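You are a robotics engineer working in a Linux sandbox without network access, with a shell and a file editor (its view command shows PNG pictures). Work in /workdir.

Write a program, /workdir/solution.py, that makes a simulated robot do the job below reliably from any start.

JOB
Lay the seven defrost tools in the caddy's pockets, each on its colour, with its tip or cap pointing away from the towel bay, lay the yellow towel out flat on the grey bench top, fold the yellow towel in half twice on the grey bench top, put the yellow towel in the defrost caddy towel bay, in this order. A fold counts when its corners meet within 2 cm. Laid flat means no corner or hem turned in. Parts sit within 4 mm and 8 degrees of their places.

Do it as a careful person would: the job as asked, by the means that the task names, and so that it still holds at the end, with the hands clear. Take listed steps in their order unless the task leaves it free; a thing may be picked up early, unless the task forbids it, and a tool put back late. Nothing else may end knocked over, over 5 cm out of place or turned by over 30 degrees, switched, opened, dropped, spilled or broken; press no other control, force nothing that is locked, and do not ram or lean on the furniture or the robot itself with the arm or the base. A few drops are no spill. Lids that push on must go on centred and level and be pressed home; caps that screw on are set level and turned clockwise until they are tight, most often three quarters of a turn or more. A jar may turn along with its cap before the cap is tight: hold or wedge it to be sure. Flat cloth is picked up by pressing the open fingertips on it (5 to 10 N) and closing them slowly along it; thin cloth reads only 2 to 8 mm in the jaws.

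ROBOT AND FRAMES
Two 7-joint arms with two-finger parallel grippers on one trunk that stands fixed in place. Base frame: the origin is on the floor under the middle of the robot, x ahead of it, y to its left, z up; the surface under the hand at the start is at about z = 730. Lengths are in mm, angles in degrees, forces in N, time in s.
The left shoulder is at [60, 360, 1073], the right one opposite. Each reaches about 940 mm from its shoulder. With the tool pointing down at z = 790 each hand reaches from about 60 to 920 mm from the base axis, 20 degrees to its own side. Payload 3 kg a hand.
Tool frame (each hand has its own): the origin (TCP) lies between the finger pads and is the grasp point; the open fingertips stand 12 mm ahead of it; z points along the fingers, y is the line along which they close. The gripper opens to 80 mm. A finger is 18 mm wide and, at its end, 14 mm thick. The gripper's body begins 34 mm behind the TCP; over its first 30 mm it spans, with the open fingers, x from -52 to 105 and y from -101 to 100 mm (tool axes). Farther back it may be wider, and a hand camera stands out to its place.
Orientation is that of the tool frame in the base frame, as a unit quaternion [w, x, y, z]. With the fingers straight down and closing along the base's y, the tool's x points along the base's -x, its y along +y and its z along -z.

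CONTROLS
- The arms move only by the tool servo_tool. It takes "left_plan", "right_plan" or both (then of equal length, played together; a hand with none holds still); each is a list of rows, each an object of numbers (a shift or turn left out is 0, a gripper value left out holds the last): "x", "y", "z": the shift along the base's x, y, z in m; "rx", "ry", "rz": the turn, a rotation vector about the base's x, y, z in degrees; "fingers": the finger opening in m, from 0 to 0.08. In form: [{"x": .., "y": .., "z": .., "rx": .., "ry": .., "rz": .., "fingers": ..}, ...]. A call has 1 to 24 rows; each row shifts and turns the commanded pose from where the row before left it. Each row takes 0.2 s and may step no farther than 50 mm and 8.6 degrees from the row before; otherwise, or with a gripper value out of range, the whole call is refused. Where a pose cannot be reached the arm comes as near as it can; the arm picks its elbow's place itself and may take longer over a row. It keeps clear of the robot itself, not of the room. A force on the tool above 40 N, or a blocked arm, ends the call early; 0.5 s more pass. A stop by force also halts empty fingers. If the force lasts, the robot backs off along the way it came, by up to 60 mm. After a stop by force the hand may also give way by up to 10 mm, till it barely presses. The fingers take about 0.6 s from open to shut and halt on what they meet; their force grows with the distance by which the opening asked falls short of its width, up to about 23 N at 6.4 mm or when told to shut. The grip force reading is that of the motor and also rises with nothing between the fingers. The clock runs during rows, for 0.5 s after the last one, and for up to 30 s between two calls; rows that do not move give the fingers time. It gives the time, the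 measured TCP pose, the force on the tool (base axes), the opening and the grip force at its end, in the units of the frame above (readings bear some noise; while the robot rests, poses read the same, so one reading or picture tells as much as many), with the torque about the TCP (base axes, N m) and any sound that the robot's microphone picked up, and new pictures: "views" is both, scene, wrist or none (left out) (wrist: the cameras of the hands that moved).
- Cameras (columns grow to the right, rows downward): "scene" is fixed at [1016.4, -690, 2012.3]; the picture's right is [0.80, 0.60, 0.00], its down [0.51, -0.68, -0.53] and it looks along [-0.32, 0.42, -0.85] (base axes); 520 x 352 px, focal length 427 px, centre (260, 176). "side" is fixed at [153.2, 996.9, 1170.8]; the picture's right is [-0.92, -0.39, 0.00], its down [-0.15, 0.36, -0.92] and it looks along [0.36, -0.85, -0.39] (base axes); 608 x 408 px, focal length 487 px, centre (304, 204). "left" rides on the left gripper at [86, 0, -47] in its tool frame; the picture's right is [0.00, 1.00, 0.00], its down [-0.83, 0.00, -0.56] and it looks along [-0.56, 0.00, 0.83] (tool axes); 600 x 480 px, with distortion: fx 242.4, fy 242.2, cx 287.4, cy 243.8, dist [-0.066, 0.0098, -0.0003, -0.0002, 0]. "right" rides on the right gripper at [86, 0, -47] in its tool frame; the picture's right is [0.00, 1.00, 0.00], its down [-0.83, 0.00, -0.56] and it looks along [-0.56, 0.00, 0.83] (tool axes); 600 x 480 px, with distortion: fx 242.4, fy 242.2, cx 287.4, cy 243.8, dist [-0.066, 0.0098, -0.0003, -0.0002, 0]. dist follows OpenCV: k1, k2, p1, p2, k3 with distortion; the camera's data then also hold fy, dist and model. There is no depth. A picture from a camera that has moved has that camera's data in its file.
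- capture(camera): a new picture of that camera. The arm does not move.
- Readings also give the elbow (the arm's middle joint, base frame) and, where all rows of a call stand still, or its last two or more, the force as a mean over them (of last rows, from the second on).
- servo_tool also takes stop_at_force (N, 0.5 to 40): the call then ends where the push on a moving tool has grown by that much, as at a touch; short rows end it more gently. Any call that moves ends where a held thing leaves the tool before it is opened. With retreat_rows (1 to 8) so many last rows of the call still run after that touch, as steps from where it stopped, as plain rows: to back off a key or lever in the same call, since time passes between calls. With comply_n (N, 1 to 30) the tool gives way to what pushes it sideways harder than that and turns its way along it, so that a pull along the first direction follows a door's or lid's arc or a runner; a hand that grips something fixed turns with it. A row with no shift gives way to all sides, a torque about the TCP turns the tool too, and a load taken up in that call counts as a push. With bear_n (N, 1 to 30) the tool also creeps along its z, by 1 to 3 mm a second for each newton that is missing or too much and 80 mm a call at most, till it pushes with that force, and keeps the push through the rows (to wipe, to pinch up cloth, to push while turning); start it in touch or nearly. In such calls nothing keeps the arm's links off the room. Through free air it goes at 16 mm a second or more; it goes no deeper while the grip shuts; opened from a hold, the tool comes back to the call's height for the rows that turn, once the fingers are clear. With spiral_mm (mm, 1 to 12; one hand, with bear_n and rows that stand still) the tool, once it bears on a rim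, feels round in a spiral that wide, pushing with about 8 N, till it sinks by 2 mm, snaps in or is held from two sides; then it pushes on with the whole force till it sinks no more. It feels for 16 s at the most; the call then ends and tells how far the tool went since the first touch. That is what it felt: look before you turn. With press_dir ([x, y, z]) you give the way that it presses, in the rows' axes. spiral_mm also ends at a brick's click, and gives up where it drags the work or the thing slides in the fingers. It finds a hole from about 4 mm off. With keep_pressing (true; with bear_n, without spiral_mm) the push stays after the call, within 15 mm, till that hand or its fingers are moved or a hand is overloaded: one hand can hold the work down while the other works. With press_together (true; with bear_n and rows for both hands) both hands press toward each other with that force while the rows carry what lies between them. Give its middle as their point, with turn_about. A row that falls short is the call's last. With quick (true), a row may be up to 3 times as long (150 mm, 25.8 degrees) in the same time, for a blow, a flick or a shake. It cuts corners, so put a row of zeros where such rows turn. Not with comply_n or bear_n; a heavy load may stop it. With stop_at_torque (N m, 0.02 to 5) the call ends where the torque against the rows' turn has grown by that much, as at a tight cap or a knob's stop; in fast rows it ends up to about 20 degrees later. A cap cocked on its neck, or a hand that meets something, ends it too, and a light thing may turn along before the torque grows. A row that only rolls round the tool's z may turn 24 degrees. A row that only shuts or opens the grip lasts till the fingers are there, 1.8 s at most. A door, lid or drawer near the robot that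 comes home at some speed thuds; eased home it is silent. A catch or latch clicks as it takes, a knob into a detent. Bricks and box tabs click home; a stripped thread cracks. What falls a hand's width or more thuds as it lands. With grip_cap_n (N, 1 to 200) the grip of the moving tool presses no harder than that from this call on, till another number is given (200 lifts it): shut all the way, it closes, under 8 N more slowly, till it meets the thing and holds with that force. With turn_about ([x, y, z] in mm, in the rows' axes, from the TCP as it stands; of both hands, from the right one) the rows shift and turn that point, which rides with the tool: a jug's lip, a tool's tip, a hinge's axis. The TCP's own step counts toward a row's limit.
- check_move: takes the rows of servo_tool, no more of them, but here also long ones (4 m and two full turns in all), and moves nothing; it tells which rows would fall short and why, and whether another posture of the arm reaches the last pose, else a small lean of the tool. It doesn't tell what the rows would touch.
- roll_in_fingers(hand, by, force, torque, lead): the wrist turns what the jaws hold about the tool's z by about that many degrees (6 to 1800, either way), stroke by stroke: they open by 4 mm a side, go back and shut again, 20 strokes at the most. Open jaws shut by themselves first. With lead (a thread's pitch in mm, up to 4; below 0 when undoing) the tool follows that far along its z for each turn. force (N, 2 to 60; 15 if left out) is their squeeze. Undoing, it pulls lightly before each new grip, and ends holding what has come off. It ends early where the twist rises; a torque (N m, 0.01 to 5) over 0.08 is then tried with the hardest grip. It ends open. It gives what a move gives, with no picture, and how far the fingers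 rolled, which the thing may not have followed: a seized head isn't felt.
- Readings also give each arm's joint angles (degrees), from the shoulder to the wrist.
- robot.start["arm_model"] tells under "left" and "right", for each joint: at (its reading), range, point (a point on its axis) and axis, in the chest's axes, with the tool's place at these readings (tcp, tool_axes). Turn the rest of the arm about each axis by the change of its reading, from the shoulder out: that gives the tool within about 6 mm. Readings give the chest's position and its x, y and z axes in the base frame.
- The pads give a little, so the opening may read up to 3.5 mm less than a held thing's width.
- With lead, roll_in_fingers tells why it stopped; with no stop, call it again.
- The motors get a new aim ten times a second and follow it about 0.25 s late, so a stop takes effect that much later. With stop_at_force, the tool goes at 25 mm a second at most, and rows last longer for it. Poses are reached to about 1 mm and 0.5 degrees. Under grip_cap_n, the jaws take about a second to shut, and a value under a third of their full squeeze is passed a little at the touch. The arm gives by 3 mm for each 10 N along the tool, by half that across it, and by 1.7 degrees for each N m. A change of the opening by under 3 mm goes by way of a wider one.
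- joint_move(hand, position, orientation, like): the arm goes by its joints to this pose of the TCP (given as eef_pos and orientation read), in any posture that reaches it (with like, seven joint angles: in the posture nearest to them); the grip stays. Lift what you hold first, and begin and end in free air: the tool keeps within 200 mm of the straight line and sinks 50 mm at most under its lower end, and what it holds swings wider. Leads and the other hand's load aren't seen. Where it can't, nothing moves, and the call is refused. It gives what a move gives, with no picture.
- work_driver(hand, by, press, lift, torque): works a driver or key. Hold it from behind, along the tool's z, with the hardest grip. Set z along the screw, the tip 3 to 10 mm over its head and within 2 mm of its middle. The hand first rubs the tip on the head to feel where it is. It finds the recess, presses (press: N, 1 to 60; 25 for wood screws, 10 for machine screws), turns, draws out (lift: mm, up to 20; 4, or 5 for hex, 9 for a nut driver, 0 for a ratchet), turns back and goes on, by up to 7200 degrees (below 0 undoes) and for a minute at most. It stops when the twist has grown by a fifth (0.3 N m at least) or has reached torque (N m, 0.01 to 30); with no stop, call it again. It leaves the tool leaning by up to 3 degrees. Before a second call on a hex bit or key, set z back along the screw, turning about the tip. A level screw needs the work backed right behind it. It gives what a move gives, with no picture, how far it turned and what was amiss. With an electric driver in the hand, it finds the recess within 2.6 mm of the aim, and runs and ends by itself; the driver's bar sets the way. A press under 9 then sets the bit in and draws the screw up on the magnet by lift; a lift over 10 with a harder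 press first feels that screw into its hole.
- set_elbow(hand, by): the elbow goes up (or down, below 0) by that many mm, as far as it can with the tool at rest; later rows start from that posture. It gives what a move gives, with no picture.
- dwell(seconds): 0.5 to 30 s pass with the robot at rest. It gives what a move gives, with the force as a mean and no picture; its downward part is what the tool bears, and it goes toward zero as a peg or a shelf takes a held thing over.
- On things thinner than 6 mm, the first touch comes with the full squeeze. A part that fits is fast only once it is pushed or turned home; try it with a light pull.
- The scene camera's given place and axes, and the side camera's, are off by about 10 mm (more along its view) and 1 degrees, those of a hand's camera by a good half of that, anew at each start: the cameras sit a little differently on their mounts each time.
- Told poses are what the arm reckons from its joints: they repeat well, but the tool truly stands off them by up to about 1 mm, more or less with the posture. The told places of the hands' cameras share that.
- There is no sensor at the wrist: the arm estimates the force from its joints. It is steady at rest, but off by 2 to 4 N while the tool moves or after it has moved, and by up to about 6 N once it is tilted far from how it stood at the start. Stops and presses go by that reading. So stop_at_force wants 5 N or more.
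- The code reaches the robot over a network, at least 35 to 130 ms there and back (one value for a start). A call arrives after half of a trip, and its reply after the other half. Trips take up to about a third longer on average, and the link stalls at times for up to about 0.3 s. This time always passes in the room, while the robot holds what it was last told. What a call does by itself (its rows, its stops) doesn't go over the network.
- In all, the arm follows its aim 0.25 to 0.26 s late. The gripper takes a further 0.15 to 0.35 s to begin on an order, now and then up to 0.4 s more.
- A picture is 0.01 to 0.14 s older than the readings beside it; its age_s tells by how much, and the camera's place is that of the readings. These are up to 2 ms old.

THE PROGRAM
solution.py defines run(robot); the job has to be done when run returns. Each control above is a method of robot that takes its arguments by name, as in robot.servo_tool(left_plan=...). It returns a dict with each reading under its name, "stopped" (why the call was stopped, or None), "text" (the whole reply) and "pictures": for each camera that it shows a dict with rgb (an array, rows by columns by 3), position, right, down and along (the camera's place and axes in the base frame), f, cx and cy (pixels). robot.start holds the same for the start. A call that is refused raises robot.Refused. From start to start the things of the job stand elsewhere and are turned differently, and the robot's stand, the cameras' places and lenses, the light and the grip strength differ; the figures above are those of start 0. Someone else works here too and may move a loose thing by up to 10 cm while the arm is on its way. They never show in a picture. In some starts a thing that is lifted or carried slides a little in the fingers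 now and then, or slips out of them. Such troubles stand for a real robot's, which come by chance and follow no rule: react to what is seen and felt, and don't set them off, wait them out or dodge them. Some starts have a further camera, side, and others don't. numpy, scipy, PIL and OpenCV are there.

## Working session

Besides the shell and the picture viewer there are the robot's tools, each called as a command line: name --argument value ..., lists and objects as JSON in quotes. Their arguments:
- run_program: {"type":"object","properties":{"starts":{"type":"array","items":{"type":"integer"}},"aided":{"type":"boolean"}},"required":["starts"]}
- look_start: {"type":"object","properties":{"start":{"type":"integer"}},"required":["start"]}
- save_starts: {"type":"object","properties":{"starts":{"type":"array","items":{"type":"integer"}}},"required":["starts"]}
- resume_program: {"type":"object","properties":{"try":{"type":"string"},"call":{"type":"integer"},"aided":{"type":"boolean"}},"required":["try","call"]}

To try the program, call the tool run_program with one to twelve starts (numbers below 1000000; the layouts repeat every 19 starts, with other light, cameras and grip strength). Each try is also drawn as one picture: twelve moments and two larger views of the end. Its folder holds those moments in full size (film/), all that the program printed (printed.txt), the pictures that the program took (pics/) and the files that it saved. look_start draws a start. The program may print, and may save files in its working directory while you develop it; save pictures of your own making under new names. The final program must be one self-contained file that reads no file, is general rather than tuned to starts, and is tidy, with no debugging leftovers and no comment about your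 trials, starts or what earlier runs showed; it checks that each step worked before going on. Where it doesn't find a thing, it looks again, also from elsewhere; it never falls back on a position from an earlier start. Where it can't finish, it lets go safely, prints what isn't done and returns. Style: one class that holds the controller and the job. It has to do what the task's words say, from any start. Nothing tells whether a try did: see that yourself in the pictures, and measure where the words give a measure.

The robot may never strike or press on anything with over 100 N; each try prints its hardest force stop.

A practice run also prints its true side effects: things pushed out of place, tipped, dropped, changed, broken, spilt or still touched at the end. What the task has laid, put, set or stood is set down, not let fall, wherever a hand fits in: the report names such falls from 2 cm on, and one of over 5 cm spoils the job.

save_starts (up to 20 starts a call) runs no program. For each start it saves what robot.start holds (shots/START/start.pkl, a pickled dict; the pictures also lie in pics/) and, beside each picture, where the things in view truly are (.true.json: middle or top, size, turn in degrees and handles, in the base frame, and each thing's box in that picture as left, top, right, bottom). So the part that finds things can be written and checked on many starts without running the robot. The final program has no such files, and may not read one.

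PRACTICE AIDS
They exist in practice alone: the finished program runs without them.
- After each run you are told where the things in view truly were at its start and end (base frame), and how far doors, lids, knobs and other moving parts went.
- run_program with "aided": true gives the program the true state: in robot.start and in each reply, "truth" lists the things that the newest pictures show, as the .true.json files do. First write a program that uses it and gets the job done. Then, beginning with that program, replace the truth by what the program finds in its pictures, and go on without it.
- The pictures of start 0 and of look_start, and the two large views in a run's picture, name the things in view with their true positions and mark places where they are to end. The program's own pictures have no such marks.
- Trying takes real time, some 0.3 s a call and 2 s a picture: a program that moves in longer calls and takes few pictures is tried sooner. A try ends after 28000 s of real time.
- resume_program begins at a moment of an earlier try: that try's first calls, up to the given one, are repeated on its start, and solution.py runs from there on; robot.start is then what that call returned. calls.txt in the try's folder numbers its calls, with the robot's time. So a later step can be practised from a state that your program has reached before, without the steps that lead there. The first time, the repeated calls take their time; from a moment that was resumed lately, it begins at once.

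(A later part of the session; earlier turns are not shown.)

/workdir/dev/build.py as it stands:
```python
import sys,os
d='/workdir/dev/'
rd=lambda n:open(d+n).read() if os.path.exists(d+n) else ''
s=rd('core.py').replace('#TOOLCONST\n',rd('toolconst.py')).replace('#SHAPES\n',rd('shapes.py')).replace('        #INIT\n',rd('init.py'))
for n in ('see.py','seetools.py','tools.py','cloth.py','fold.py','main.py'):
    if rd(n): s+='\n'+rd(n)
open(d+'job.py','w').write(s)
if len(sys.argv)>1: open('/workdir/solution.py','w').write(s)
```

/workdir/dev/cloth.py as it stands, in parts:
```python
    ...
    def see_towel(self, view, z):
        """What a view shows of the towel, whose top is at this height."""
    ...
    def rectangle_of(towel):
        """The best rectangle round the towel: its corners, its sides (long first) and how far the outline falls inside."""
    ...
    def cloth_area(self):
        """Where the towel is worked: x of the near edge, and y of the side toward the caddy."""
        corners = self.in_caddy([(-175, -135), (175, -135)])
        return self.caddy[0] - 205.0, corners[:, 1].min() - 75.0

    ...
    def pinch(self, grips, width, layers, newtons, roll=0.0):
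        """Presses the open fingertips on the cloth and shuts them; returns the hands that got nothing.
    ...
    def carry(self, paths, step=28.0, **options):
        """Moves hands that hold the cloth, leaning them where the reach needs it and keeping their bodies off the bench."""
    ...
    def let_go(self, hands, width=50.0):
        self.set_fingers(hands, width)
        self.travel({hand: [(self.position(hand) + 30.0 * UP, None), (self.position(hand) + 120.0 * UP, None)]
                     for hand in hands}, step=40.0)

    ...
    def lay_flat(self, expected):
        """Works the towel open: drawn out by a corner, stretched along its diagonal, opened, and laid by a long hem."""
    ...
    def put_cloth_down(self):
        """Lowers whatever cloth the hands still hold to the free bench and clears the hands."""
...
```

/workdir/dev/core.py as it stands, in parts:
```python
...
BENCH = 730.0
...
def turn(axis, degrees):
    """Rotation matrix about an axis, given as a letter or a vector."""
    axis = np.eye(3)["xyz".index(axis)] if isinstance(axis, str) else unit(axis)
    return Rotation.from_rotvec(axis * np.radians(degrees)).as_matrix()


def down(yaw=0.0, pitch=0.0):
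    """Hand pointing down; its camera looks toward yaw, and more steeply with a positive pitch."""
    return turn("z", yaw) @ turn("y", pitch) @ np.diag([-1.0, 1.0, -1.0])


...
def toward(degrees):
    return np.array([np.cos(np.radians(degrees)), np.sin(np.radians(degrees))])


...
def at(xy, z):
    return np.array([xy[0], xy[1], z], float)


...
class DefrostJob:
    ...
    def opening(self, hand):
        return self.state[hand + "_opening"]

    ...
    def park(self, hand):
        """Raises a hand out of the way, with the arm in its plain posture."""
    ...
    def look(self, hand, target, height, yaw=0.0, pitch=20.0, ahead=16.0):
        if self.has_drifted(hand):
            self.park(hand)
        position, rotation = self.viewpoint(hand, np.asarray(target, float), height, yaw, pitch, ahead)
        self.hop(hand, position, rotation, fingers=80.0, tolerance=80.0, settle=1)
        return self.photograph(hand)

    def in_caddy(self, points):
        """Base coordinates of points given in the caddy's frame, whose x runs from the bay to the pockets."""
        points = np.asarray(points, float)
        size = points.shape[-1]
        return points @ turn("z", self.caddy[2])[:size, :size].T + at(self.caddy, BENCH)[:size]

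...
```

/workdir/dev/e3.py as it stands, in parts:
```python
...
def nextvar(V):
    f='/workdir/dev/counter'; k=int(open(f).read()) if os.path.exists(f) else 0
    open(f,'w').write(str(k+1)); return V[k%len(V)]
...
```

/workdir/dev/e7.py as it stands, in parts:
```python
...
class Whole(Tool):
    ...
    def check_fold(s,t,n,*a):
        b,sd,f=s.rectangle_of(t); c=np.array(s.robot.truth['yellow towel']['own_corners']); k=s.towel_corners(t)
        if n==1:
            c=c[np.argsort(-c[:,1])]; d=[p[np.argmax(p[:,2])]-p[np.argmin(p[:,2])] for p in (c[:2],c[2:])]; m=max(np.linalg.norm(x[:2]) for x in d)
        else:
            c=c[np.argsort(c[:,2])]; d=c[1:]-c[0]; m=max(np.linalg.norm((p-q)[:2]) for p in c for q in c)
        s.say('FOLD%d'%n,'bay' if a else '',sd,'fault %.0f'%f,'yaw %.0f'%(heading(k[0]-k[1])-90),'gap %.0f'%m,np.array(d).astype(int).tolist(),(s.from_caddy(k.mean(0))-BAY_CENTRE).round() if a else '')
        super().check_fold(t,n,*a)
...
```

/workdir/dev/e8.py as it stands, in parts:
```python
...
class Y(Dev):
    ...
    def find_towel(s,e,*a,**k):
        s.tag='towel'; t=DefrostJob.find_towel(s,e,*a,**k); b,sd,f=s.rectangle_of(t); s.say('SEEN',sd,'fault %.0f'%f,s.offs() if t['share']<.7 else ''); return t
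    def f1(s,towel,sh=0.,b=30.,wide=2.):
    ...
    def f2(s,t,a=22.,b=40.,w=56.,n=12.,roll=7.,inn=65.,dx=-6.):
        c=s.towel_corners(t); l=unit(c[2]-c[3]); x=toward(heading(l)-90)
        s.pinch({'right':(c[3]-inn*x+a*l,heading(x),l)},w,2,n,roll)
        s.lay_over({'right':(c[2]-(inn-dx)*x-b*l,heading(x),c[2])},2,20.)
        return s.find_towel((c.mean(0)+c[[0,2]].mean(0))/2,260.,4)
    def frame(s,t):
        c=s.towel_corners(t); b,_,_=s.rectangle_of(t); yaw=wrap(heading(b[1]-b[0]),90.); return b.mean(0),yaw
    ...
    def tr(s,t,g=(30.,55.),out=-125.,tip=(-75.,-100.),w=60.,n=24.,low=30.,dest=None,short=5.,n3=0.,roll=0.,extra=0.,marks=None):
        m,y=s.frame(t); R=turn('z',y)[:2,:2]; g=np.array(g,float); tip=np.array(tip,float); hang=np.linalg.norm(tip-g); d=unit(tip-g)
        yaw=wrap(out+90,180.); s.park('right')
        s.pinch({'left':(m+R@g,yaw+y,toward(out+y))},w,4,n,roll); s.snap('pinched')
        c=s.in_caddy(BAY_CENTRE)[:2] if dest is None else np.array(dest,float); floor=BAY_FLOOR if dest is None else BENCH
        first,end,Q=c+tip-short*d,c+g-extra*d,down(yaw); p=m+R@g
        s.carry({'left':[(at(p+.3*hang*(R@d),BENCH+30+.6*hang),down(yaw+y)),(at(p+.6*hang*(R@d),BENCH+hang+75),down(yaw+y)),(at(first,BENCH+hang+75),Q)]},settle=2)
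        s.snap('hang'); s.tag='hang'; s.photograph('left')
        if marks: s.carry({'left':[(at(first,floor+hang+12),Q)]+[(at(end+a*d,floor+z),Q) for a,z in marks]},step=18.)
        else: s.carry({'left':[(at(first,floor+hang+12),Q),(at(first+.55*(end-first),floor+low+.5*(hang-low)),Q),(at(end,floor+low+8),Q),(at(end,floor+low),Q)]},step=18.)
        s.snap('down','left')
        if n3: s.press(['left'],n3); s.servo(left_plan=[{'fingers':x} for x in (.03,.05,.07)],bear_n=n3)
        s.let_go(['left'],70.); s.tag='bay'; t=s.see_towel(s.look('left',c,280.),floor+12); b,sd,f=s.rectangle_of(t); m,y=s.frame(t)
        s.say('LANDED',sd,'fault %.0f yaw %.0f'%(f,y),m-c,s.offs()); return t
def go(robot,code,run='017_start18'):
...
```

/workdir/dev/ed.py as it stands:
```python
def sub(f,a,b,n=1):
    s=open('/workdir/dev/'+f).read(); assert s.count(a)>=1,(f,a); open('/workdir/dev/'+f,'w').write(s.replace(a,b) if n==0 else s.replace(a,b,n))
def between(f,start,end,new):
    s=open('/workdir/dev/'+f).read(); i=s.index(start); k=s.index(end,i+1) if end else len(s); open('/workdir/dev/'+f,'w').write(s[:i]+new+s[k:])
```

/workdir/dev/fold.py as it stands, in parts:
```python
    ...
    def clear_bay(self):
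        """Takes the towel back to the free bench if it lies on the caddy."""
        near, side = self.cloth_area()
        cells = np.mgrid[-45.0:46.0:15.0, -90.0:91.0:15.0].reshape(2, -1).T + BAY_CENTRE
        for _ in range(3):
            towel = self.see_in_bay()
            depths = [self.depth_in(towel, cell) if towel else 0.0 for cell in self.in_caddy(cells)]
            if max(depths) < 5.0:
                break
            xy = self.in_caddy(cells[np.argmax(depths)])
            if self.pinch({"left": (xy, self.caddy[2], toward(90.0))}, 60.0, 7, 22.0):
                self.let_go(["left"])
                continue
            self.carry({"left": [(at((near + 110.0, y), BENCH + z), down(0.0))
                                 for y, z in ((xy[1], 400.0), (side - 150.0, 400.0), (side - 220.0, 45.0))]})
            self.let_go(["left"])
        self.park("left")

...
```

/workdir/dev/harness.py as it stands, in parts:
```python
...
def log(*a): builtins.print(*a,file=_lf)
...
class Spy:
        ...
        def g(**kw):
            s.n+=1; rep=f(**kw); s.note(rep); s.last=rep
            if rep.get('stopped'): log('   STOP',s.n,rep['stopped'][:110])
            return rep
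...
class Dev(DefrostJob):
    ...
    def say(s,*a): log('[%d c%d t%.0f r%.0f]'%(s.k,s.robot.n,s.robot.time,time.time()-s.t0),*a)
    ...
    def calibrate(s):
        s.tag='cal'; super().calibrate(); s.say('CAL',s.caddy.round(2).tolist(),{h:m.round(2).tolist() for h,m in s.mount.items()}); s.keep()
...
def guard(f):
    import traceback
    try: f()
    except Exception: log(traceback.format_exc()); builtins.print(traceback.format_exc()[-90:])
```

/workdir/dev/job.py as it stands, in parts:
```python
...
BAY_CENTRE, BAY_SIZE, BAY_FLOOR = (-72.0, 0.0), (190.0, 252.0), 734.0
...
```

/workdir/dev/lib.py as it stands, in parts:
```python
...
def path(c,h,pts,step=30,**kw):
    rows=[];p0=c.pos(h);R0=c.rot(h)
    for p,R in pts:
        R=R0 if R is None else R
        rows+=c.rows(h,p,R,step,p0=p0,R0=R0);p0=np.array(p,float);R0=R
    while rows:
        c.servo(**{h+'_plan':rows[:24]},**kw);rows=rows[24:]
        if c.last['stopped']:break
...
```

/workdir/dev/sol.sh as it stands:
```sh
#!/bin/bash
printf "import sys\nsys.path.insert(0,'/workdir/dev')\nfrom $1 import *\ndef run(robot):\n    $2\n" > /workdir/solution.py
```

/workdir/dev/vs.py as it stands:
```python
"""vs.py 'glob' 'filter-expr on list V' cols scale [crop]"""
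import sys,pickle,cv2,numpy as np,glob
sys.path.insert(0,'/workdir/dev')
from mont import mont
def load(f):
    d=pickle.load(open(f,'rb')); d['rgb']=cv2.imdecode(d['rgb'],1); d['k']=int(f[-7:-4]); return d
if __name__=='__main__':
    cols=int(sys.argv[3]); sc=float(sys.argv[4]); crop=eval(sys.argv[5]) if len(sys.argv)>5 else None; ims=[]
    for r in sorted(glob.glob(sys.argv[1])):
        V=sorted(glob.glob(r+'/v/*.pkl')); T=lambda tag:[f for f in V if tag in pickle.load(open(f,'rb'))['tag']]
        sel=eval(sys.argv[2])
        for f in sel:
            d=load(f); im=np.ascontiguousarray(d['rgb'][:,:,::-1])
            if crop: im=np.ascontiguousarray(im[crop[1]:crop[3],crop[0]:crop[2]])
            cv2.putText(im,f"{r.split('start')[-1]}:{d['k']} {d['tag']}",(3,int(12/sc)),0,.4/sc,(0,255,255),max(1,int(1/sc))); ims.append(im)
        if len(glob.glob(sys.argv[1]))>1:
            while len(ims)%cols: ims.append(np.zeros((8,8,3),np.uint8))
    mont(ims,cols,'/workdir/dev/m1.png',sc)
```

```bash
cd /workdir/dev; python3 - <<'E'
from ed import *
sub('fold.py','''            self.carry({"left": [(at((near + 110.0, y), BENCH + z), down(0.0))
                                 for y, z in ((xy[1], 400.0), (side - 150.0, 400.0), (side - 220.0, 45.0))]})
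''','''            self.carry({"left": [(at((max(near + 130.0, 470.0), y), BENCH + z), down(0.0))
                                 for y, z in ((xy[1], 300.0), (side - 30.0, 300.0), (side - 140.0, 45.0))]})
''')
E
python3 build.py; cat > e9.py <<'E'
from e8 import *
VAR=dict(A=dict(g=(18,-84),w=60.,n=22.,roll=8.),B=dict(g=(15,-72),w=60.,n=24.,roll=4.),C=dict(g=(15,-62),w=60.,n=24.,roll=0.),D=dict(g=(18,-80),w=70.,n=27.,roll=6.))
class Z(Y):
    cap=2600
    def tick(s):
        if time.time()-s.t0>s.cap: raise KeyboardInterrupt
    def next_cloth_step(s,*a): s.tick(); r=super().next_cloth_step(*a); s.say('step',r[0],'%.2f'%a[0]['share']); return r
    def offs(s): return super().offs() if s.robot.truth.get('yellow towel') else ''
    def close(s,t,hand):
        m,y=s.frame(t); s.tag='corner'; s.look(hand,m+(30,45),170.,0.,ahead=14.)
    def tr2(s,t,v,tobay,floor0):
        p=VAR[v]; m,y=s.frame(t); R=turn('z',y)[:2,:2]; b,sd,_=s.rectangle_of(t); g=np.array(p['g'],float)-(0,sd[0]/2-103.5); hang=100-p['g'][1]
        s.park('right'); s.pinch({'left':(m+R@g,y,toward(90+y))},p['w'],4+floor0,p['n'],p['roll']); op=s.opening('left'); s.say('TR',v,'bay' if tobay else 'bench',op)
        c=s.in_caddy(BAY_CENTRE)[:2]+(0,8) if tobay else s.bench; floor=BAY_FLOOR if tobay else BENCH; d=np.array([0,1.]); q=m+R@g; low=34.
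        first,end,Q=c+(g[0],95),c+p['g']+12*d,down(0.)
        s.carry({'left':[(at(q+.3*hang*(R@d),BENCH+30+.6*hang),down(y)),(at(q+.6*hang*(R@d),BENCH+hang+65),down(y)),(at(first,BENCH+hang+65),Q)]},settle=2)
        s.carry({'left':[(at(first,floor+hang+12),Q),(at(first+.55*(end-first),floor+low+.5*(hang-low)),Q),(at(end,floor+low+6),Q),(at(end,floor+low),Q)]},step=18.)
        s.let_go(['left'],60.); s.tag='landed'; t=s.see_towel(s.look('left',c+(25,0),260.),floor+12); b,sd,f=s.rectangle_of(t); m,y=s.frame(t)
        s.say('LANDED',sd,'fault %.0f yaw %.0f'%(f,y),m-c,t['whole'],s.offs()); s.close(t,'left'); return t
def go(robot):
    j=Z(robot); k=nextvar(list(range(1000))); cyc=0
    def f():
        nonlocal cyc
        j.calibrate(); near,side=j.cloth_area()
        while True:
            try:
                j.__dict__.pop('order',None); j.find_towel=lambda *a,**k: DefrostJob.find_towel(j,*a,**k); j.tag='towel'
                t=j.lay_flat((near+250.,side-300.)); del j.find_towel; cyc+=1
                sh=(8.,11.)[(k+cyc)%2]; roll=(7.,4.5)[(k//2+cyc)%2]; j.say('FLAT',sh,roll,j.rectangle_of(t)[1:])
                t=j.f1(t,sh=sh); t=j.f2(t,roll=roll); j.close(t,'right'); j.bench=j.frame(t)[0]
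                for i in range(4):
                    if i: j.tick()
                    t=j.tr2(t,'ABCD'[(k//3+i+cyc)%4],i%2==0,i%2)
                    if int(j.offs()[0].split()[1])>45: break
                else: j.park('left'); continue
                j.clear_bay()
            except Trouble as e:
                log('TROUBLE',e); j.put_cloth_down(); j.park('right'); j.clear_bay()
            except KeyboardInterrupt: return
    guard(f)
E
rm -f counter; ./sol.sh e9 "go(robot)"; cd ..; python3 dev/vs.py 'runs/031_start[67][91]' "T('bay')[:3]" 3 0.8
```

```text
(no output)
```

View /workdir/dev/m1.png

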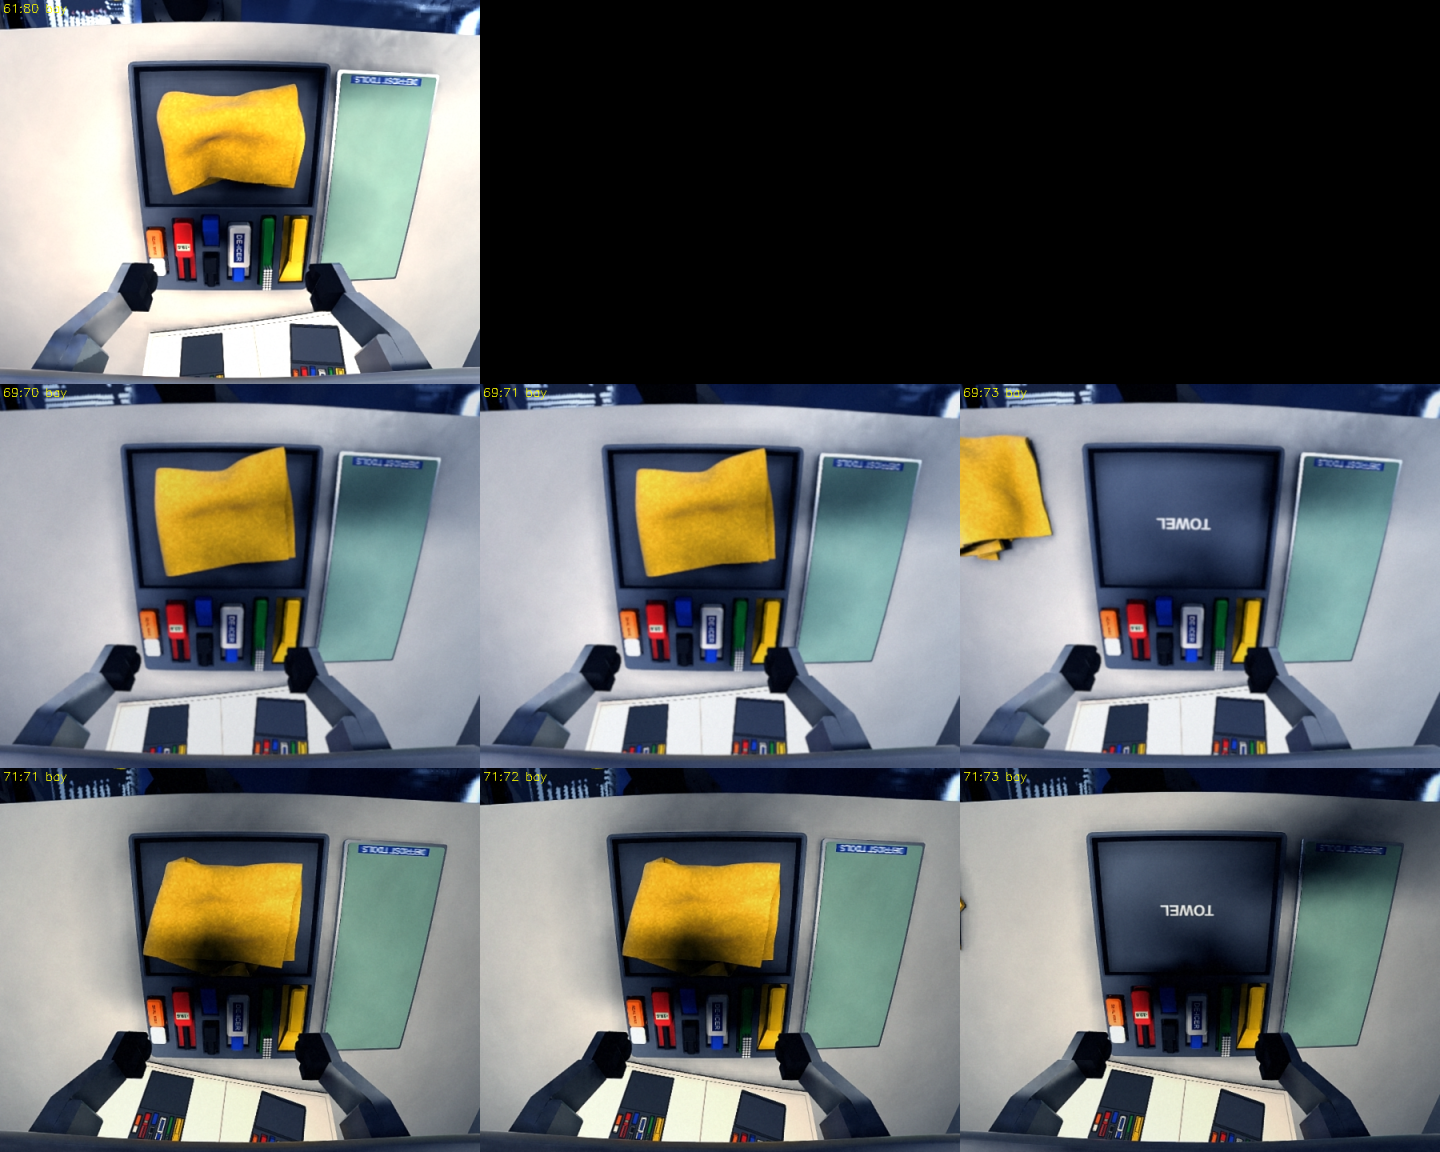

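```bash
cd /workdir/dev; sed -i "s/k=nextvar(list(range(1000)))/k=int(os.getcwd().split('start')[-1])%12/" e9.py; grep -n "k=int" e9.py; cd /tmp && python3 -c "
import sys; sys.path.insert(0,'/workdir/dev'); import e9"
```

```text
21:    j=Z(robot); k=int(os.getcwd().split('start')[-1])%12; cyc=0
```

run_program --starts '[76,77,78,79,80,81,82,83,84,85,86,87]' --aided true

```text
start 76: the program ran to its end; ended at 847 s after 378 calls; force stops 5, the hardest at 40 N; side effects: none; picture: runs/042_start76/film.png
truly, at the start (base frame, mm): frost scraper middle [599.0, 486.0, 748.0], turned -26.0 degrees; seal brush middle [326.0, 402.0, 739.0], turned 167.0 degrees; de-icer spray middle [448.0, 415.0, 749.0], turned 0.0 degrees; drain bung middle [346.0, 532.0, 741.0], turned 14.0 degrees; door wedge middle [517.0, 375.0, 750.0], turned 163.0 degrees; probe thermometer middle [678.0, 415.0, 748.0], turned 0.0 degrees; seal wax stick middle [502.0, 492.0, 748.0], turned 165.0 degrees; yellow towel middle [744.0, -425.0, 758.0], its own corners [[692.0, -334.0, 736.0], [745.0, -450.0, 733.0], [787.0, -548.0, 733.0], [691.0, -367.0, 760.0]], 19% lying open; grey bench top top [725.0, -275.0, 730.0], turned -90.0 degrees; defrost caddy towel bay top [463.0, 170.0, 734.0], turned -90.0 degrees; defrost caddy middle [535.0, 170.0, 742.0], turned -90.0 degrees; tool board middle [535.0, 415.0, 734.0], turned -90.0 degrees; leaflet middle [843.0, 115.0, 863.0], turned -90.0 degrees
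truly, at the end (base frame, mm): frost scraper middle [599.0, 486.0, 748.0], turned -26.0 degrees; seal brush middle [326.0, 402.0, 739.0], turned 167.0 degrees; de-icer spray middle [448.0, 415.0, 749.0], turned 0.0 degrees; drain bung middle [346.0, 532.0, 741.0], turned 14.0 degrees; door wedge middle [517.0, 375.0, 750.0], turned 163.0 degrees; probe thermometer middle [678.0, 415.0, 748.0], turned 0.0 degrees; seal wax stick middle [502.0, 492.0, 748.0], turned 165.0 degrees; yellow towel middle [516.0, -269.0, 737.0], its own corners [[369.0, -339.0, 733.0], [599.0, -33.0, 748.0], [374.0, -194.0, 733.0], [596.0, -505.0, 738.0]], 56% lying open; grey bench top top [725.0, -275.0, 730.0], turned -90.0 degrees; defrost caddy towel bay top [463.0, 170.0, 734.0], turned -90.0 degrees; tool board middle [535.0, 415.0, 734.0], turned -90.0 degrees; defrost caddy middle [535.0, 170.0, 742.0], turned -90.0 degrees

start 77: the program ran to its end; ended at 861 s after 386 calls; force stops 1, the hardest at 40 N; side effects: none; picture: runs/042_start77/film.png
truly, at the start (base frame, mm): frost scraper middle [565.0, 415.0, 748.0], turned 0.0 degrees; seal brush middle [334.0, 398.0, 748.0], turned 21.0 degrees; de-icer spray middle [448.0, 415.0, 749.0], turned 0.0 degrees; drain bung middle [637.0, 568.0, 741.0], turned -31.0 degrees; door wedge middle [625.0, 370.0, 750.0], turned 0.0 degrees; probe thermometer middle [678.0, 415.0, 748.0], turned 0.0 degrees; seal wax stick middle [503.0, 530.0, 740.0], turned 100.0 degrees; yellow towel middle [694.0, -405.0, 755.0], its own corners [[593.0, -375.0, 739.0], [705.0, -418.0, 733.0], [794.0, -495.0, 733.0], [617.0, -382.0, 749.0]], 22% lying open; grey bench top top [725.0, -275.0, 730.0], turned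 -90.0 degrees; defrost caddy towel bay top [463.0, 170.0, 734.0], turned -90.0 degrees; defrost caddy middle [535.0, 170.0, 742.0], turned -90.0 degrees; tool board middle [535.0, 415.0, 734.0], turned -90.0 degrees
truly, at the end (base frame, mm): frost scraper middle [565.0, 415.0, 748.0], turned 0.0 degrees; seal brush middle [334.0, 398.0, 748.0], turned 21.0 degrees; de-icer spray middle [448.0, 415.0, 749.0], turned 0.0 degrees; drain bung middle [637.0, 568.0, 741.0], turned -31.0 degrees; door wedge middle [625.0, 370.0, 750.0], turned 0.0 degrees; probe thermometer middle [678.0, 415.0, 748.0], turned 0.0 degrees; seal wax stick middle [503.0, 530.0, 740.0], turned 100.0 degrees; yellow towel middle [561.0, -169.0, 745.0], its own corners [[645.0, -95.0, 746.0], [621.0, -110.0, 733.0], [646.0, -88.0, 733.0], [627.0, -74.0, 742.0]], 25% lying open; grey bench top top [725.0, -275.0, 730.0], turned -90.0 degrees; defrost caddy towel bay top [463.0, 170.0, 734.0], turned -90.0 degrees; defrost caddy middle [535.0, 170.0, 742.0], turned -90.0 degrees; leaflet middle [883.0, 150.0, 863.0], turned -101.0 degrees

start 78: the program ran to its end; ended at 824 s after 390 calls; force stops 0; side effects: none; picture: runs/042_start78/film.png
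truly, at the start (base frame, mm): frost scraper middle [553.0, 418.0, 748.0], turned 2.0 degrees; seal brush middle [384.0, 411.0, 753.0], turned 2.0 degrees; de-icer spray middle [436.0, 413.0, 749.0], turned 2.0 degrees; drain bung middle [625.0, 390.0, 749.0], turned 138.0 degrees; door wedge middle [557.0, 557.0, 742.0], turned 136.0 degrees; probe thermometer middle [398.0, 555.0, 740.0], turned -85.0 degrees; seal wax stick middle [635.0, 485.0, 748.0], turned 68.0 degrees; yellow towel middle [681.0, -336.0, 758.0], its own corners [[629.0, -246.0, 734.0], [684.0, -360.0, 733.0], [724.0, -459.0, 733.0], [626.0, -273.0, 753.0]], 19% lying open; grey bench top top [725.0, -275.0, 730.0], turned -90.0 degrees; defrost caddy towel bay top [463.0, 170.0, 734.0], turned -90.0 degrees; defrost caddy middle [535.0, 170.0, 742.0], turned -90.0 degrees; tool board middle [523.0, 417.0, 734.0], turned -88.0 degrees; leaflet middle [856.0, 184.0, 863.0], turned -96.0 degrees
truly, at the end (base frame, mm): frost scraper middle [553.0, 418.0, 748.0], turned 2.0 degrees; seal brush middle [384.0, 411.0, 753.0], turned 2.0 degrees; de-icer spray middle [436.0, 413.0, 749.0], turned 2.0 degrees; drain bung middle [625.0, 390.0, 749.0], turned 138.0 degrees; door wedge middle [557.0, 557.0, 742.0], turned 136.0 degrees; probe thermometer middle [398.0, 555.0, 740.0], turned -85.0 degrees; seal wax stick middle [635.0, 485.0, 748.0], turned 68.0 degrees; yellow towel middle [497.0, -262.0, 744.0], its own corners [[420.0, -145.0, 733.0], [550.0, -445.0, 735.0], [419.0, -465.0, 741.0], [489.0, -164.0, 732.0]], 39% lying open; grey bench top top [725.0, -275.0, 730.0], turned -90.0 degrees; defrost caddy towel bay top [463.0, 170.0, 734.0], turned -90.0 degrees; tool board middle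 [523.0, 417.0, 734.0], turned -88.0 degrees; defrost caddy middle [535.0, 170.0, 742.0], turned -90.0 degrees

start 79: the program ran to its end; ended at 890 s after 382 calls; force stops 1, the hardest at 40 N; side effects: none; picture: runs/042_start79/film.png
truly, at the start (base frame, mm): frost scraper middle [665.0, 415.0, 748.0], turned 0.0 degrees; seal brush middle [488.0, 460.0, 753.0], turned -111.0 degrees; de-icer spray middle [583.0, 536.0, 745.0], turned 7.0 degrees; drain bung middle [745.0, 564.0, 741.0], turned -163.0 degrees; door wedge middle [684.0, 540.0, 742.0], turned -11.0 degrees; probe thermometer middle [778.0, 415.0, 748.0], turned 0.0 degrees; seal wax stick middle [565.0, 396.0, 748.0], turned -84.0 degrees; yellow towel middle [786.0, -355.0, 759.0], its own corners [[734.0, -264.0, 736.0], [789.0, -380.0, 733.0], [832.0, -475.0, 733.0], [734.0, -309.0, 770.0]], 20% lying open; grey bench top top [825.0, -275.0, 730.0], turned -90.0 degrees; defrost caddy towel bay top [563.0, 170.0, 734.0], turned -90.0 degrees; defrost caddy middle [635.0, 170.0, 742.0], turned -90.0 degrees; tool board middle [635.0, 415.0, 734.0], turned -90.0 degrees
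truly, at the end (base frame, mm): frost scraper middle [665.0, 415.0, 748.0], turned 0.0 degrees; seal brush middle [488.0, 460.0, 753.0], turned -111.0 degrees; de-icer spray middle [583.0, 536.0, 745.0], turned 7.0 degrees; drain bung middle [745.0, 564.0, 741.0], turned -163.0 degrees; door wedge middle [684.0, 540.0, 742.0], turned -11.0 degrees; probe thermometer middle [778.0, 415.0, 748.0], turned 0.0 degrees; seal wax stick middle [565.0, 396.0, 748.0], turned -84.0 degrees; yellow towel middle [613.0, -282.0, 736.0], its own corners [[658.0, -524.0, 740.0], [488.0, -223.0, 733.0], [694.0, -36.0, 749.0], [441.0, -339.0, 733.0]], 60% lying open; grey bench top top [825.0, -275.0, 730.0], turned -90.0 degrees; defrost caddy towel bay top [563.0, 170.0, 734.0], turned -90.0 degrees; tool board middle [635.0, 415.0, 734.0], turned -90.0 degrees

start 80: the program ran to its end; ended at 910 s after 422 calls; force stops 0; side effects: none; picture: runs/042_start80/film.png
truly, at the start (base frame, mm): frost scraper middle [665.0, 406.0, 748.0], turned 1.0 degrees; seal brush middle [485.0, 459.0, 753.0], turned -88.0 degrees; de-icer spray middle [560.0, 580.0, 741.0], turned 36.0 degrees; drain bung middle [724.0, 447.0, 749.0], turned 1.0 degrees; door wedge middle [450.0, 405.0, 747.0], turned 141.0 degrees; probe thermometer middle [778.0, 407.0, 748.0], turned 1.0 degrees; seal wax stick middle [603.0, 405.0, 748.0], turned 1.0 degrees; yellow towel middle [850.0, -343.0, 758.0], its own corners [[813.0, -245.0, 736.0], [851.0, -369.0, 733.0], [877.0, -471.0, 734.0], [804.0, -284.0, 762.0]], 19% lying open; grey bench top top [825.0, -275.0, 730.0], turned -90.0 degrees; defrost caddy towel bay top [563.0, 170.0, 734.0], turned -90.0 degrees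; tool board middle [635.0, 406.0, 734.0], turned -89.0 degrees; defrost caddy middle [635.0, 170.0, 742.0], turned -90.0 degrees
truly, at the end (base frame, mm): frost scraper middle [665.0, 406.0, 748.0], turned 1.0 degrees; seal brush middle [485.0, 459.0, 753.0], turned -88.0 degrees; de-icer spray middle [560.0, 580.0, 741.0], turned 36.0 degrees; drain bung middle [724.0, 447.0, 749.0], turned 1.0 degrees; door wedge middle [450.0, 405.0, 747.0], turned 141.0 degrees; probe thermometer middle [778.0, 407.0, 748.0], turned 1.0 degrees; seal wax stick middle [603.0, 405.0, 748.0], turned 1.0 degrees; yellow towel middle [641.0, -171.0, 742.0], its own corners [[712.0, -82.0, 733.0], [707.0, -83.0, 753.0], [711.0, -81.0, 748.0], [716.0, -78.0, 741.0]], 26% lying open; grey bench top top [825.0, -275.0, 730.0], turned -90.0 degrees; defrost caddy towel bay top [563.0, 170.0, 734.0], turned -90.0 degrees; tool board middle [635.0, 406.0, 734.0], turned -89.0 degrees

start 81: the program ran to its end; ended at 886 s after 405 calls; force stops 1, the hardest at 41 N; side effects: none; picture: runs/042_start81/film.png
truly, at the start (base frame, mm): frost scraper middle [600.0, 390.0, 748.0], turned -163.0 degrees; seal brush middle [340.0, 407.0, 750.0], turned -41.0 degrees; de-icer spray middle [425.0, 493.0, 748.0], turned 3.0 degrees; drain bung middle [658.0, 543.0, 741.0], turned 93.0 degrees; door wedge middle [497.0, 380.0, 750.0], turned -17.0 degrees; probe thermometer middle [676.0, 413.0, 748.0], turned 1.0 degrees; seal wax stick middle [542.0, 564.0, 740.0], turned -69.0 degrees; yellow towel middle [633.0, -341.0, 757.0], its own corners [[545.0, -287.0, 736.0], [641.0, -359.0, 733.0], [712.0, -449.0, 733.0], [561.0, -300.0, 748.0]], 21%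 lying open; grey bench top top [725.0, -275.0, 730.0], turned -90.0 degrees; defrost caddy towel bay top [463.0, 170.0, 734.0], turned -90.0 degrees; defrost caddy middle [535.0, 170.0, 742.0], turned -90.0 degrees; tool board middle [533.0, 411.0, 734.0], turned -89.0 degrees; leaflet middle [862.0, 194.0, 863.0], turned -96.0 degrees
truly, at the end (base frame, mm): frost scraper middle [600.0, 390.0, 748.0], turned -163.0 degrees; seal brush middle [340.0, 407.0, 750.0], turned -41.0 degrees; de-icer spray middle [425.0, 493.0, 748.0], turned 3.0 degrees; drain bung middle [658.0, 543.0, 741.0], turned 93.0 degrees; door wedge middle [497.0, 380.0, 750.0], turned -17.0 degrees; probe thermometer middle [676.0, 413.0, 748.0], turned 1.0 degrees; seal wax stick middle [542.0, 564.0, 740.0], turned -69.0 degrees; yellow towel middle [514.0, -287.0, 739.0], its own corners [[488.0, -40.0, 746.0], [430.0, -416.0, 733.0], [548.0, -513.0, 733.0], [466.0, -249.0, 733.0]], 48% lying open; grey bench top top [725.0, -275.0, 730.0], turned -90.0 degrees; defrost caddy towel bay top [463.0, 170.0, 734.0], turned -90.0 degrees; tool board middle [533.0, 411.0, 734.0], turned -89.0 degrees; defrost caddy middle [535.0, 170.0, 742.0], turned -90.0 degrees

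start 82: the program ran to its end; ended at 887 s after 420 calls; force stops 0; side effects: none; picture: runs/042_start82/film.png
truly, at the start (base frame, mm): frost scraper middle [520.0, 448.0, 748.0], turned -2.0 degrees; seal brush middle [330.0, 485.0, 753.0], turned -178.0 degrees; de-icer spray middle [436.0, 515.0, 746.0], turned 144.0 degrees; drain bung middle [274.0, 360.0, 741.0], turned -22.0 degrees; door wedge middle [524.0, 320.0, 741.0], turned 142.0 degrees; probe thermometer middle [588.0, 493.0, 748.0], turned -155.0 degrees; seal wax stick middle [625.0, 380.0, 748.0], turned 49.0 degrees; yellow towel middle [569.0, -374.0, 757.0], its own corners [[483.0, -318.0, 737.0], [580.0, -388.0, 733.0], [644.0, -482.0, 733.0], [505.0, -344.0, 756.0]], 20% lying open; grey bench top top [675.0, -275.0, 730.0], turned -90.0 degrees; defrost caddy towel bay top [413.0, 170.0, 734.0], turned -90.0 degrees; defrost caddy middle [485.0, 170.0, 742.0], turned -90.0 degrees; tool board middle [485.0, 415.0, 734.0], turned -90.0 degrees; leaflet middle [809.0, 227.0, 863.0], turned -87.0 degrees
truly, at the end (base frame, mm): frost scraper middle [520.0, 451.0, 748.0], turned -1.0 degrees; seal brush middle [330.0, 486.0, 753.0], turned -177.0 degrees; de-icer spray middle [436.0, 517.0, 746.0], turned 144.0 degrees; drain bung middle [274.0, 360.0, 741.0], turned -22.0 degrees; door wedge middle [529.0, 326.0, 741.0], turned 96.0 degrees; probe thermometer middle [588.0, 497.0, 748.0], turned -154.0 degrees; seal wax stick middle [626.0, 384.0, 748.0], turned 50.0 degrees; yellow towel middle [442.0, -124.0, 747.0], its own corners [[536.0, -141.0, 739.0], [513.0, -14.0, 733.0], [502.0, 13.0, 739.0], [453.0, -42.0, 752.0]], 30% lying open; grey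 bench top top [675.0, -275.0, 730.0], turned -90.0 degrees; defrost caddy towel bay top [423.0, 187.0, 734.0], turned -94.0 degrees; tool board middle [486.0, 418.0, 734.0], turned -89.0 degrees; defrost caddy middle [494.0, 182.0, 742.0], turned -94.0 degrees

start 83: the program ran to its end; ended at 884 s after 428 calls; force stops 1, the hardest at 42 N; side effects: none; picture: runs/042_start83/film.png
truly, at the start (base frame, mm): frost scraper middle [521.0, 335.0, 748.0], turned -177.0 degrees; seal brush middle [393.0, 513.0, 745.0], turned -85.0 degrees; de-icer spray middle [594.0, 539.0, 741.0], turned -47.0 degrees; drain bung middle [289.0, 369.0, 745.0], turned 106.0 degrees; door wedge middle [336.0, 295.0, 750.0], turned -117.0 degrees; probe thermometer middle [628.0, 365.0, 748.0], turned 0.0 degrees; seal wax stick middle [404.0, 361.0, 748.0], turned -105.0 degrees; yellow towel middle [686.0, -401.0, 758.0], its own corners [[587.0, -367.0, 736.0], [700.0, -411.0, 733.0], [789.0, -485.0, 733.0], [613.0, -383.0, 753.0]], 21% lying open; grey bench top top [675.0, -325.0, 730.0], turned -90.0 degrees; defrost caddy towel bay top [413.0, 120.0, 734.0], turned -90.0 degrees; leaflet middle [833.0, 93.0, 863.0], turned -101.0 degrees; defrost caddy middle [485.0, 120.0, 742.0], turned -90.0 degrees; tool board middle [485.0, 365.0, 734.0], turned -90.0 degrees
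truly, at the end (base frame, mm): frost scraper middle [521.0, 335.0, 748.0], turned -177.0 degrees; seal brush middle [393.0, 513.0, 745.0], turned -85.0 degrees; de-icer spray middle [594.0, 539.0, 741.0], turned -47.0 degrees; drain bung middle [289.0, 369.0, 745.0], turned 106.0 degrees; door wedge middle [336.0, 295.0, 750.0], turned -117.0 degrees; probe thermometer middle [628.0, 365.0, 748.0], turned 0.0 degrees; seal wax stick middle [404.0, 361.0, 748.0], turned -105.0 degrees; yellow towel middle [529.0, -334.0, 742.0], its own corners [[592.0, -83.0, 740.0], [379.0, -411.0, 736.0], [581.0, -569.0, 753.0], [451.0, -338.0, 738.0]], 41% lying open; grey bench top top [675.0, -325.0, 730.0], turned -90.0 degrees; defrost caddy towel bay top [413.0, 120.0, 734.0], turned -90.0 degrees; tool board middle [485.0, 365.0, 734.0], turned -90.0 degrees

start 84: the program ran to its end; ended at 836 s after 404 calls; force stops 0; side effects: none; picture: runs/042_start84/film.png
truly, at the start (base frame, mm): frost scraper middle [565.0, 415.0, 748.0], turned 0.0 degrees; seal brush middle [386.0, 505.0, 751.0], turned -13.0 degrees; de-icer spray middle [500.0, 432.0, 749.0], turned -163.0 degrees; drain bung middle [595.0, 590.0, 741.0], turned 27.0 degrees; door wedge middle [624.0, 343.0, 750.0], turned -123.0 degrees; probe thermometer middle [678.0, 415.0, 748.0], turned 0.0 degrees; seal wax stick middle [626.0, 479.0, 748.0], turned -17.0 degrees; yellow towel middle [657.0, -307.0, 758.0], its own corners [[586.0, -230.0, 735.0], [666.0, -329.0, 733.0], [730.0, -408.0, 733.0], [592.0, -263.0, 756.0]], 20% lying open; grey bench top top [725.0, -275.0, 730.0], turned -90.0 degrees; defrost caddy towel bay top [463.0, 170.0, 734.0], turned -90.0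 degrees; defrost caddy middle [535.0, 170.0, 742.0], turned -90.0 degrees; tool board middle [535.0, 415.0, 734.0], turned -90.0 degrees; leaflet middle [868.0, 207.0, 863.0], turned -98.0 degrees
truly, at the end (base frame, mm): frost scraper middle [565.0, 415.0, 748.0], turned 0.0 degrees; seal brush middle [386.0, 505.0, 751.0], turned -13.0 degrees; de-icer spray middle [500.0, 432.0, 749.0], turned -163.0 degrees; drain bung middle [595.0, 590.0, 741.0], turned 27.0 degrees; door wedge middle [624.0, 343.0, 750.0], turned -123.0 degrees; probe thermometer middle [678.0, 415.0, 748.0], turned 0.0 degrees; seal wax stick middle [626.0, 479.0, 748.0], turned -17.0 degrees; yellow towel middle [465.0, 179.0, 747.0], its own corners [[543.0, 259.0, 737.0], [544.0, 259.0, 758.0], [536.0, 275.0, 748.0], [538.0, 271.0, 743.0]], 26% lying open; grey bench top top [725.0, -275.0, 730.0], turned -90.0 degrees; defrost caddy towel bay top [463.0, 170.0, 734.0], turned -90.0 degrees; defrost caddy middle [535.0, 170.0, 742.0], turned -90.0 degrees; tool board middle [535.0, 415.0, 734.0], turned -90.0 degrees; leaflet middle [868.0, 207.0, 863.0], turned -98.0 degrees

start 85: the program ran to its end; ended at 832 s after 378 calls; force stops 0; side effects: none; picture: runs/042_start85/film.png
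truly, at the start (base frame, mm): frost scraper middle [613.0, 471.0, 748.0], turned -3.0 degrees; seal brush middle [580.0, 626.0, 745.0], turned 118.0 degrees; de-icer spray middle [445.0, 479.0, 749.0], turned -35.0 degrees; drain bung middle [443.0, 604.0, 741.0], turned 157.0 degrees; door wedge middle [679.0, 449.0, 750.0], turned -138.0 degrees; probe thermometer middle [742.0, 433.0, 748.0], turned 169.0 degrees; seal wax stick middle [701.0, 593.0, 740.0], turned -108.0 degrees; yellow towel middle [806.0, -319.0, 758.0], its own corners [[748.0, -231.0, 736.0], [811.0, -344.0, 733.0], [863.0, -434.0, 733.0], [748.0, -268.0, 758.0]], 19% lying open; grey bench top top [775.0, -225.0, 730.0], turned -90.0 degrees; defrost caddy towel bay top [513.0, 220.0, 734.0], turned -90.0 degrees; defrost caddy middle [585.0, 220.0, 742.0], turned -90.0 degrees; tool board middle [583.0, 472.0, 734.0], turned -93.0 degrees; leaflet middle [939.0, 256.0, 863.0], turned -76.0 degrees
truly, at the end (base frame, mm): frost scraper middle [613.0, 471.0, 748.0], turned -3.0 degrees; seal brush middle [580.0, 626.0, 745.0], turned 118.0 degrees; de-icer spray middle [445.0, 479.0, 749.0], turned -35.0 degrees; drain bung middle [443.0, 604.0, 741.0], turned 157.0 degrees; door wedge middle [679.0, 449.0, 750.0], turned -138.0 degrees; probe thermometer middle [742.0, 433.0, 748.0], turned 169.0 degrees; seal wax stick middle [701.0, 593.0, 740.0], turned -108.0 degrees; yellow towel middle [514.0, 220.0, 750.0], its own corners [[596.0, 297.0, 760.0], [577.0, 291.0, 737.0], [591.0, 299.0, 740.0], [587.0, 313.0, 744.0]], 23% lying open; grey bench top top [775.0, -225.0, 730.0], turned -90.0 degrees; defrost caddy towel bay top [513.0, 220.0, 734.0], turned -90.0 degrees; defrost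 caddy middle [585.0, 220.0, 742.0], turned -90.0 degrees; tool board middle [583.0, 472.0, 734.0], turned -93.0 degrees; leaflet middle [939.0, 256.0, 863.0], turned -76.0 degrees

start 86: the program ran to its end; ended at 900 s after 406 calls; force stops 0; side effects: none; picture: runs/042_start86/film.png
truly, at the start (base frame, mm): frost scraper middle [615.0, 465.0, 748.0], turned 0.0 degrees; seal brush middle [415.0, 431.0, 753.0], turned -100.0 degrees; de-icer spray middle [392.0, 539.0, 741.0], turned 1.0 degrees; drain bung middle [736.0, 508.0, 749.0], turned -57.0 degrees; door wedge middle [675.0, 420.0, 750.0], turned 0.0 degrees; probe thermometer middle [623.0, 636.0, 740.0], turned -71.0 degrees; seal wax stick middle [558.0, 476.0, 748.0], turned -14.0 degrees; yellow towel middle [723.0, -322.0, 758.0], its own corners [[658.0, -241.0, 736.0], [730.0, -347.0, 733.0], [787.0, -434.0, 733.0], [662.0, -278.0, 759.0]], 20% lying open; grey bench top top [775.0, -225.0, 730.0], turned -90.0 degrees; defrost caddy towel bay top [513.0, 220.0, 734.0], turned -90.0 degrees; defrost caddy middle [585.0, 220.0, 742.0], turned -90.0 degrees; tool board middle [585.0, 465.0, 734.0], turned -90.0 degrees; leaflet middle [924.0, 163.0, 863.0], turned -89.0 degrees
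truly, at the end (base frame, mm): frost scraper middle [615.0, 465.0, 748.0], turned 0.0 degrees; seal brush middle [415.0, 431.0, 753.0], turned -100.0 degrees; de-icer spray middle [392.0, 539.0, 741.0], turned 1.0 degrees; drain bung middle [736.0, 508.0, 749.0], turned -57.0 degrees; door wedge middle [675.0, 420.0, 750.0], turned 0.0 degrees; probe thermometer middle [623.0, 636.0, 740.0], turned -71.0 degrees; seal wax stick middle [558.0, 476.0, 748.0], turned -14.0 degrees; yellow towel middle [551.0, -239.0, 740.0], its own corners [[544.0, 13.0, 760.0], [600.0, -351.0, 733.0], [500.0, -457.0, 768.0], [505.0, -213.0, 733.0]], 46% lying open; grey bench top top [775.0, -225.0, 730.0], turned -90.0 degrees; defrost caddy towel bay top [513.0, 220.0, 734.0], turned -90.0 degrees; tool board middle [585.0, 465.0, 734.0], turned -90.0 degrees; defrost caddy middle [585.0, 220.0, 742.0], turned -90.0 degrees

start 87: the program ran to its end; ended at 1006 s after 475 calls; force stops 3, the hardest at 43 N; side effects: none; picture: runs/042_start87/film.png
truly, at the start (base frame, mm): frost scraper middle [665.0, 415.0, 748.0], turned 0.0 degrees; seal brush middle [447.0, 418.0, 750.0], turned 37.0 degrees; de-icer spray middle [580.0, 412.0, 749.0], turned -31.0 degrees; drain bung middle [703.0, 588.0, 741.0], turned 153.0 degrees; door wedge middle [728.0, 397.0, 750.0], turned -6.0 degrees; probe thermometer middle [782.0, 509.0, 746.0], turned -19.0 degrees; seal wax stick middle [527.0, 509.0, 743.0], turned -96.0 degrees; yellow towel middle [752.0, -401.0, 757.0], its own corners [[673.0, -333.0, 736.0], [757.0, -418.0, 733.0], [820.0, -514.0, 733.0], [695.0, -365.0, 763.0]], 21% lying open; grey bench top top [825.0, -275.0, 730.0], turned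 -90.0 degrees; defrost caddy towel bay top [563.0, 170.0, 734.0], turned -90.0 degrees; defrost caddy middle [635.0, 170.0, 742.0], turned -90.0 degrees; tool board middle [635.0, 415.0, 734.0], turned -90.0 degrees; leaflet middle [984.0, 181.0, 863.0], turned -99.0 degrees
truly, at the end (base frame, mm): frost scraper middle [665.0, 415.0, 748.0], turned 0.0 degrees; seal brush middle [447.0, 418.0, 750.0], turned 37.0 degrees; de-icer spray middle [580.0, 412.0, 749.0], turned -31.0 degrees; drain bung middle [703.0, 588.0, 741.0], turned 153.0 degrees; door wedge middle [728.0, 397.0, 750.0], turned -6.0 degrees; probe thermometer middle [782.0, 509.0, 746.0], turned -19.0 degrees; seal wax stick middle [527.0, 509.0, 743.0], turned -96.0 degrees; yellow towel middle [560.0, -168.0, 751.0], its own corners [[610.0, -110.0, 733.0], [622.0, -80.0, 739.0], [604.0, -72.0, 733.0], [601.0, -100.0, 735.0]], 22% lying open; grey bench top top [825.0, -275.0, 730.0], turned -90.0 degrees; defrost caddy towel bay top [563.0, 170.0, 734.0], turned -90.0 degrees; tool board middle [635.0, 415.0, 734.0], turned -90.0 degrees
```

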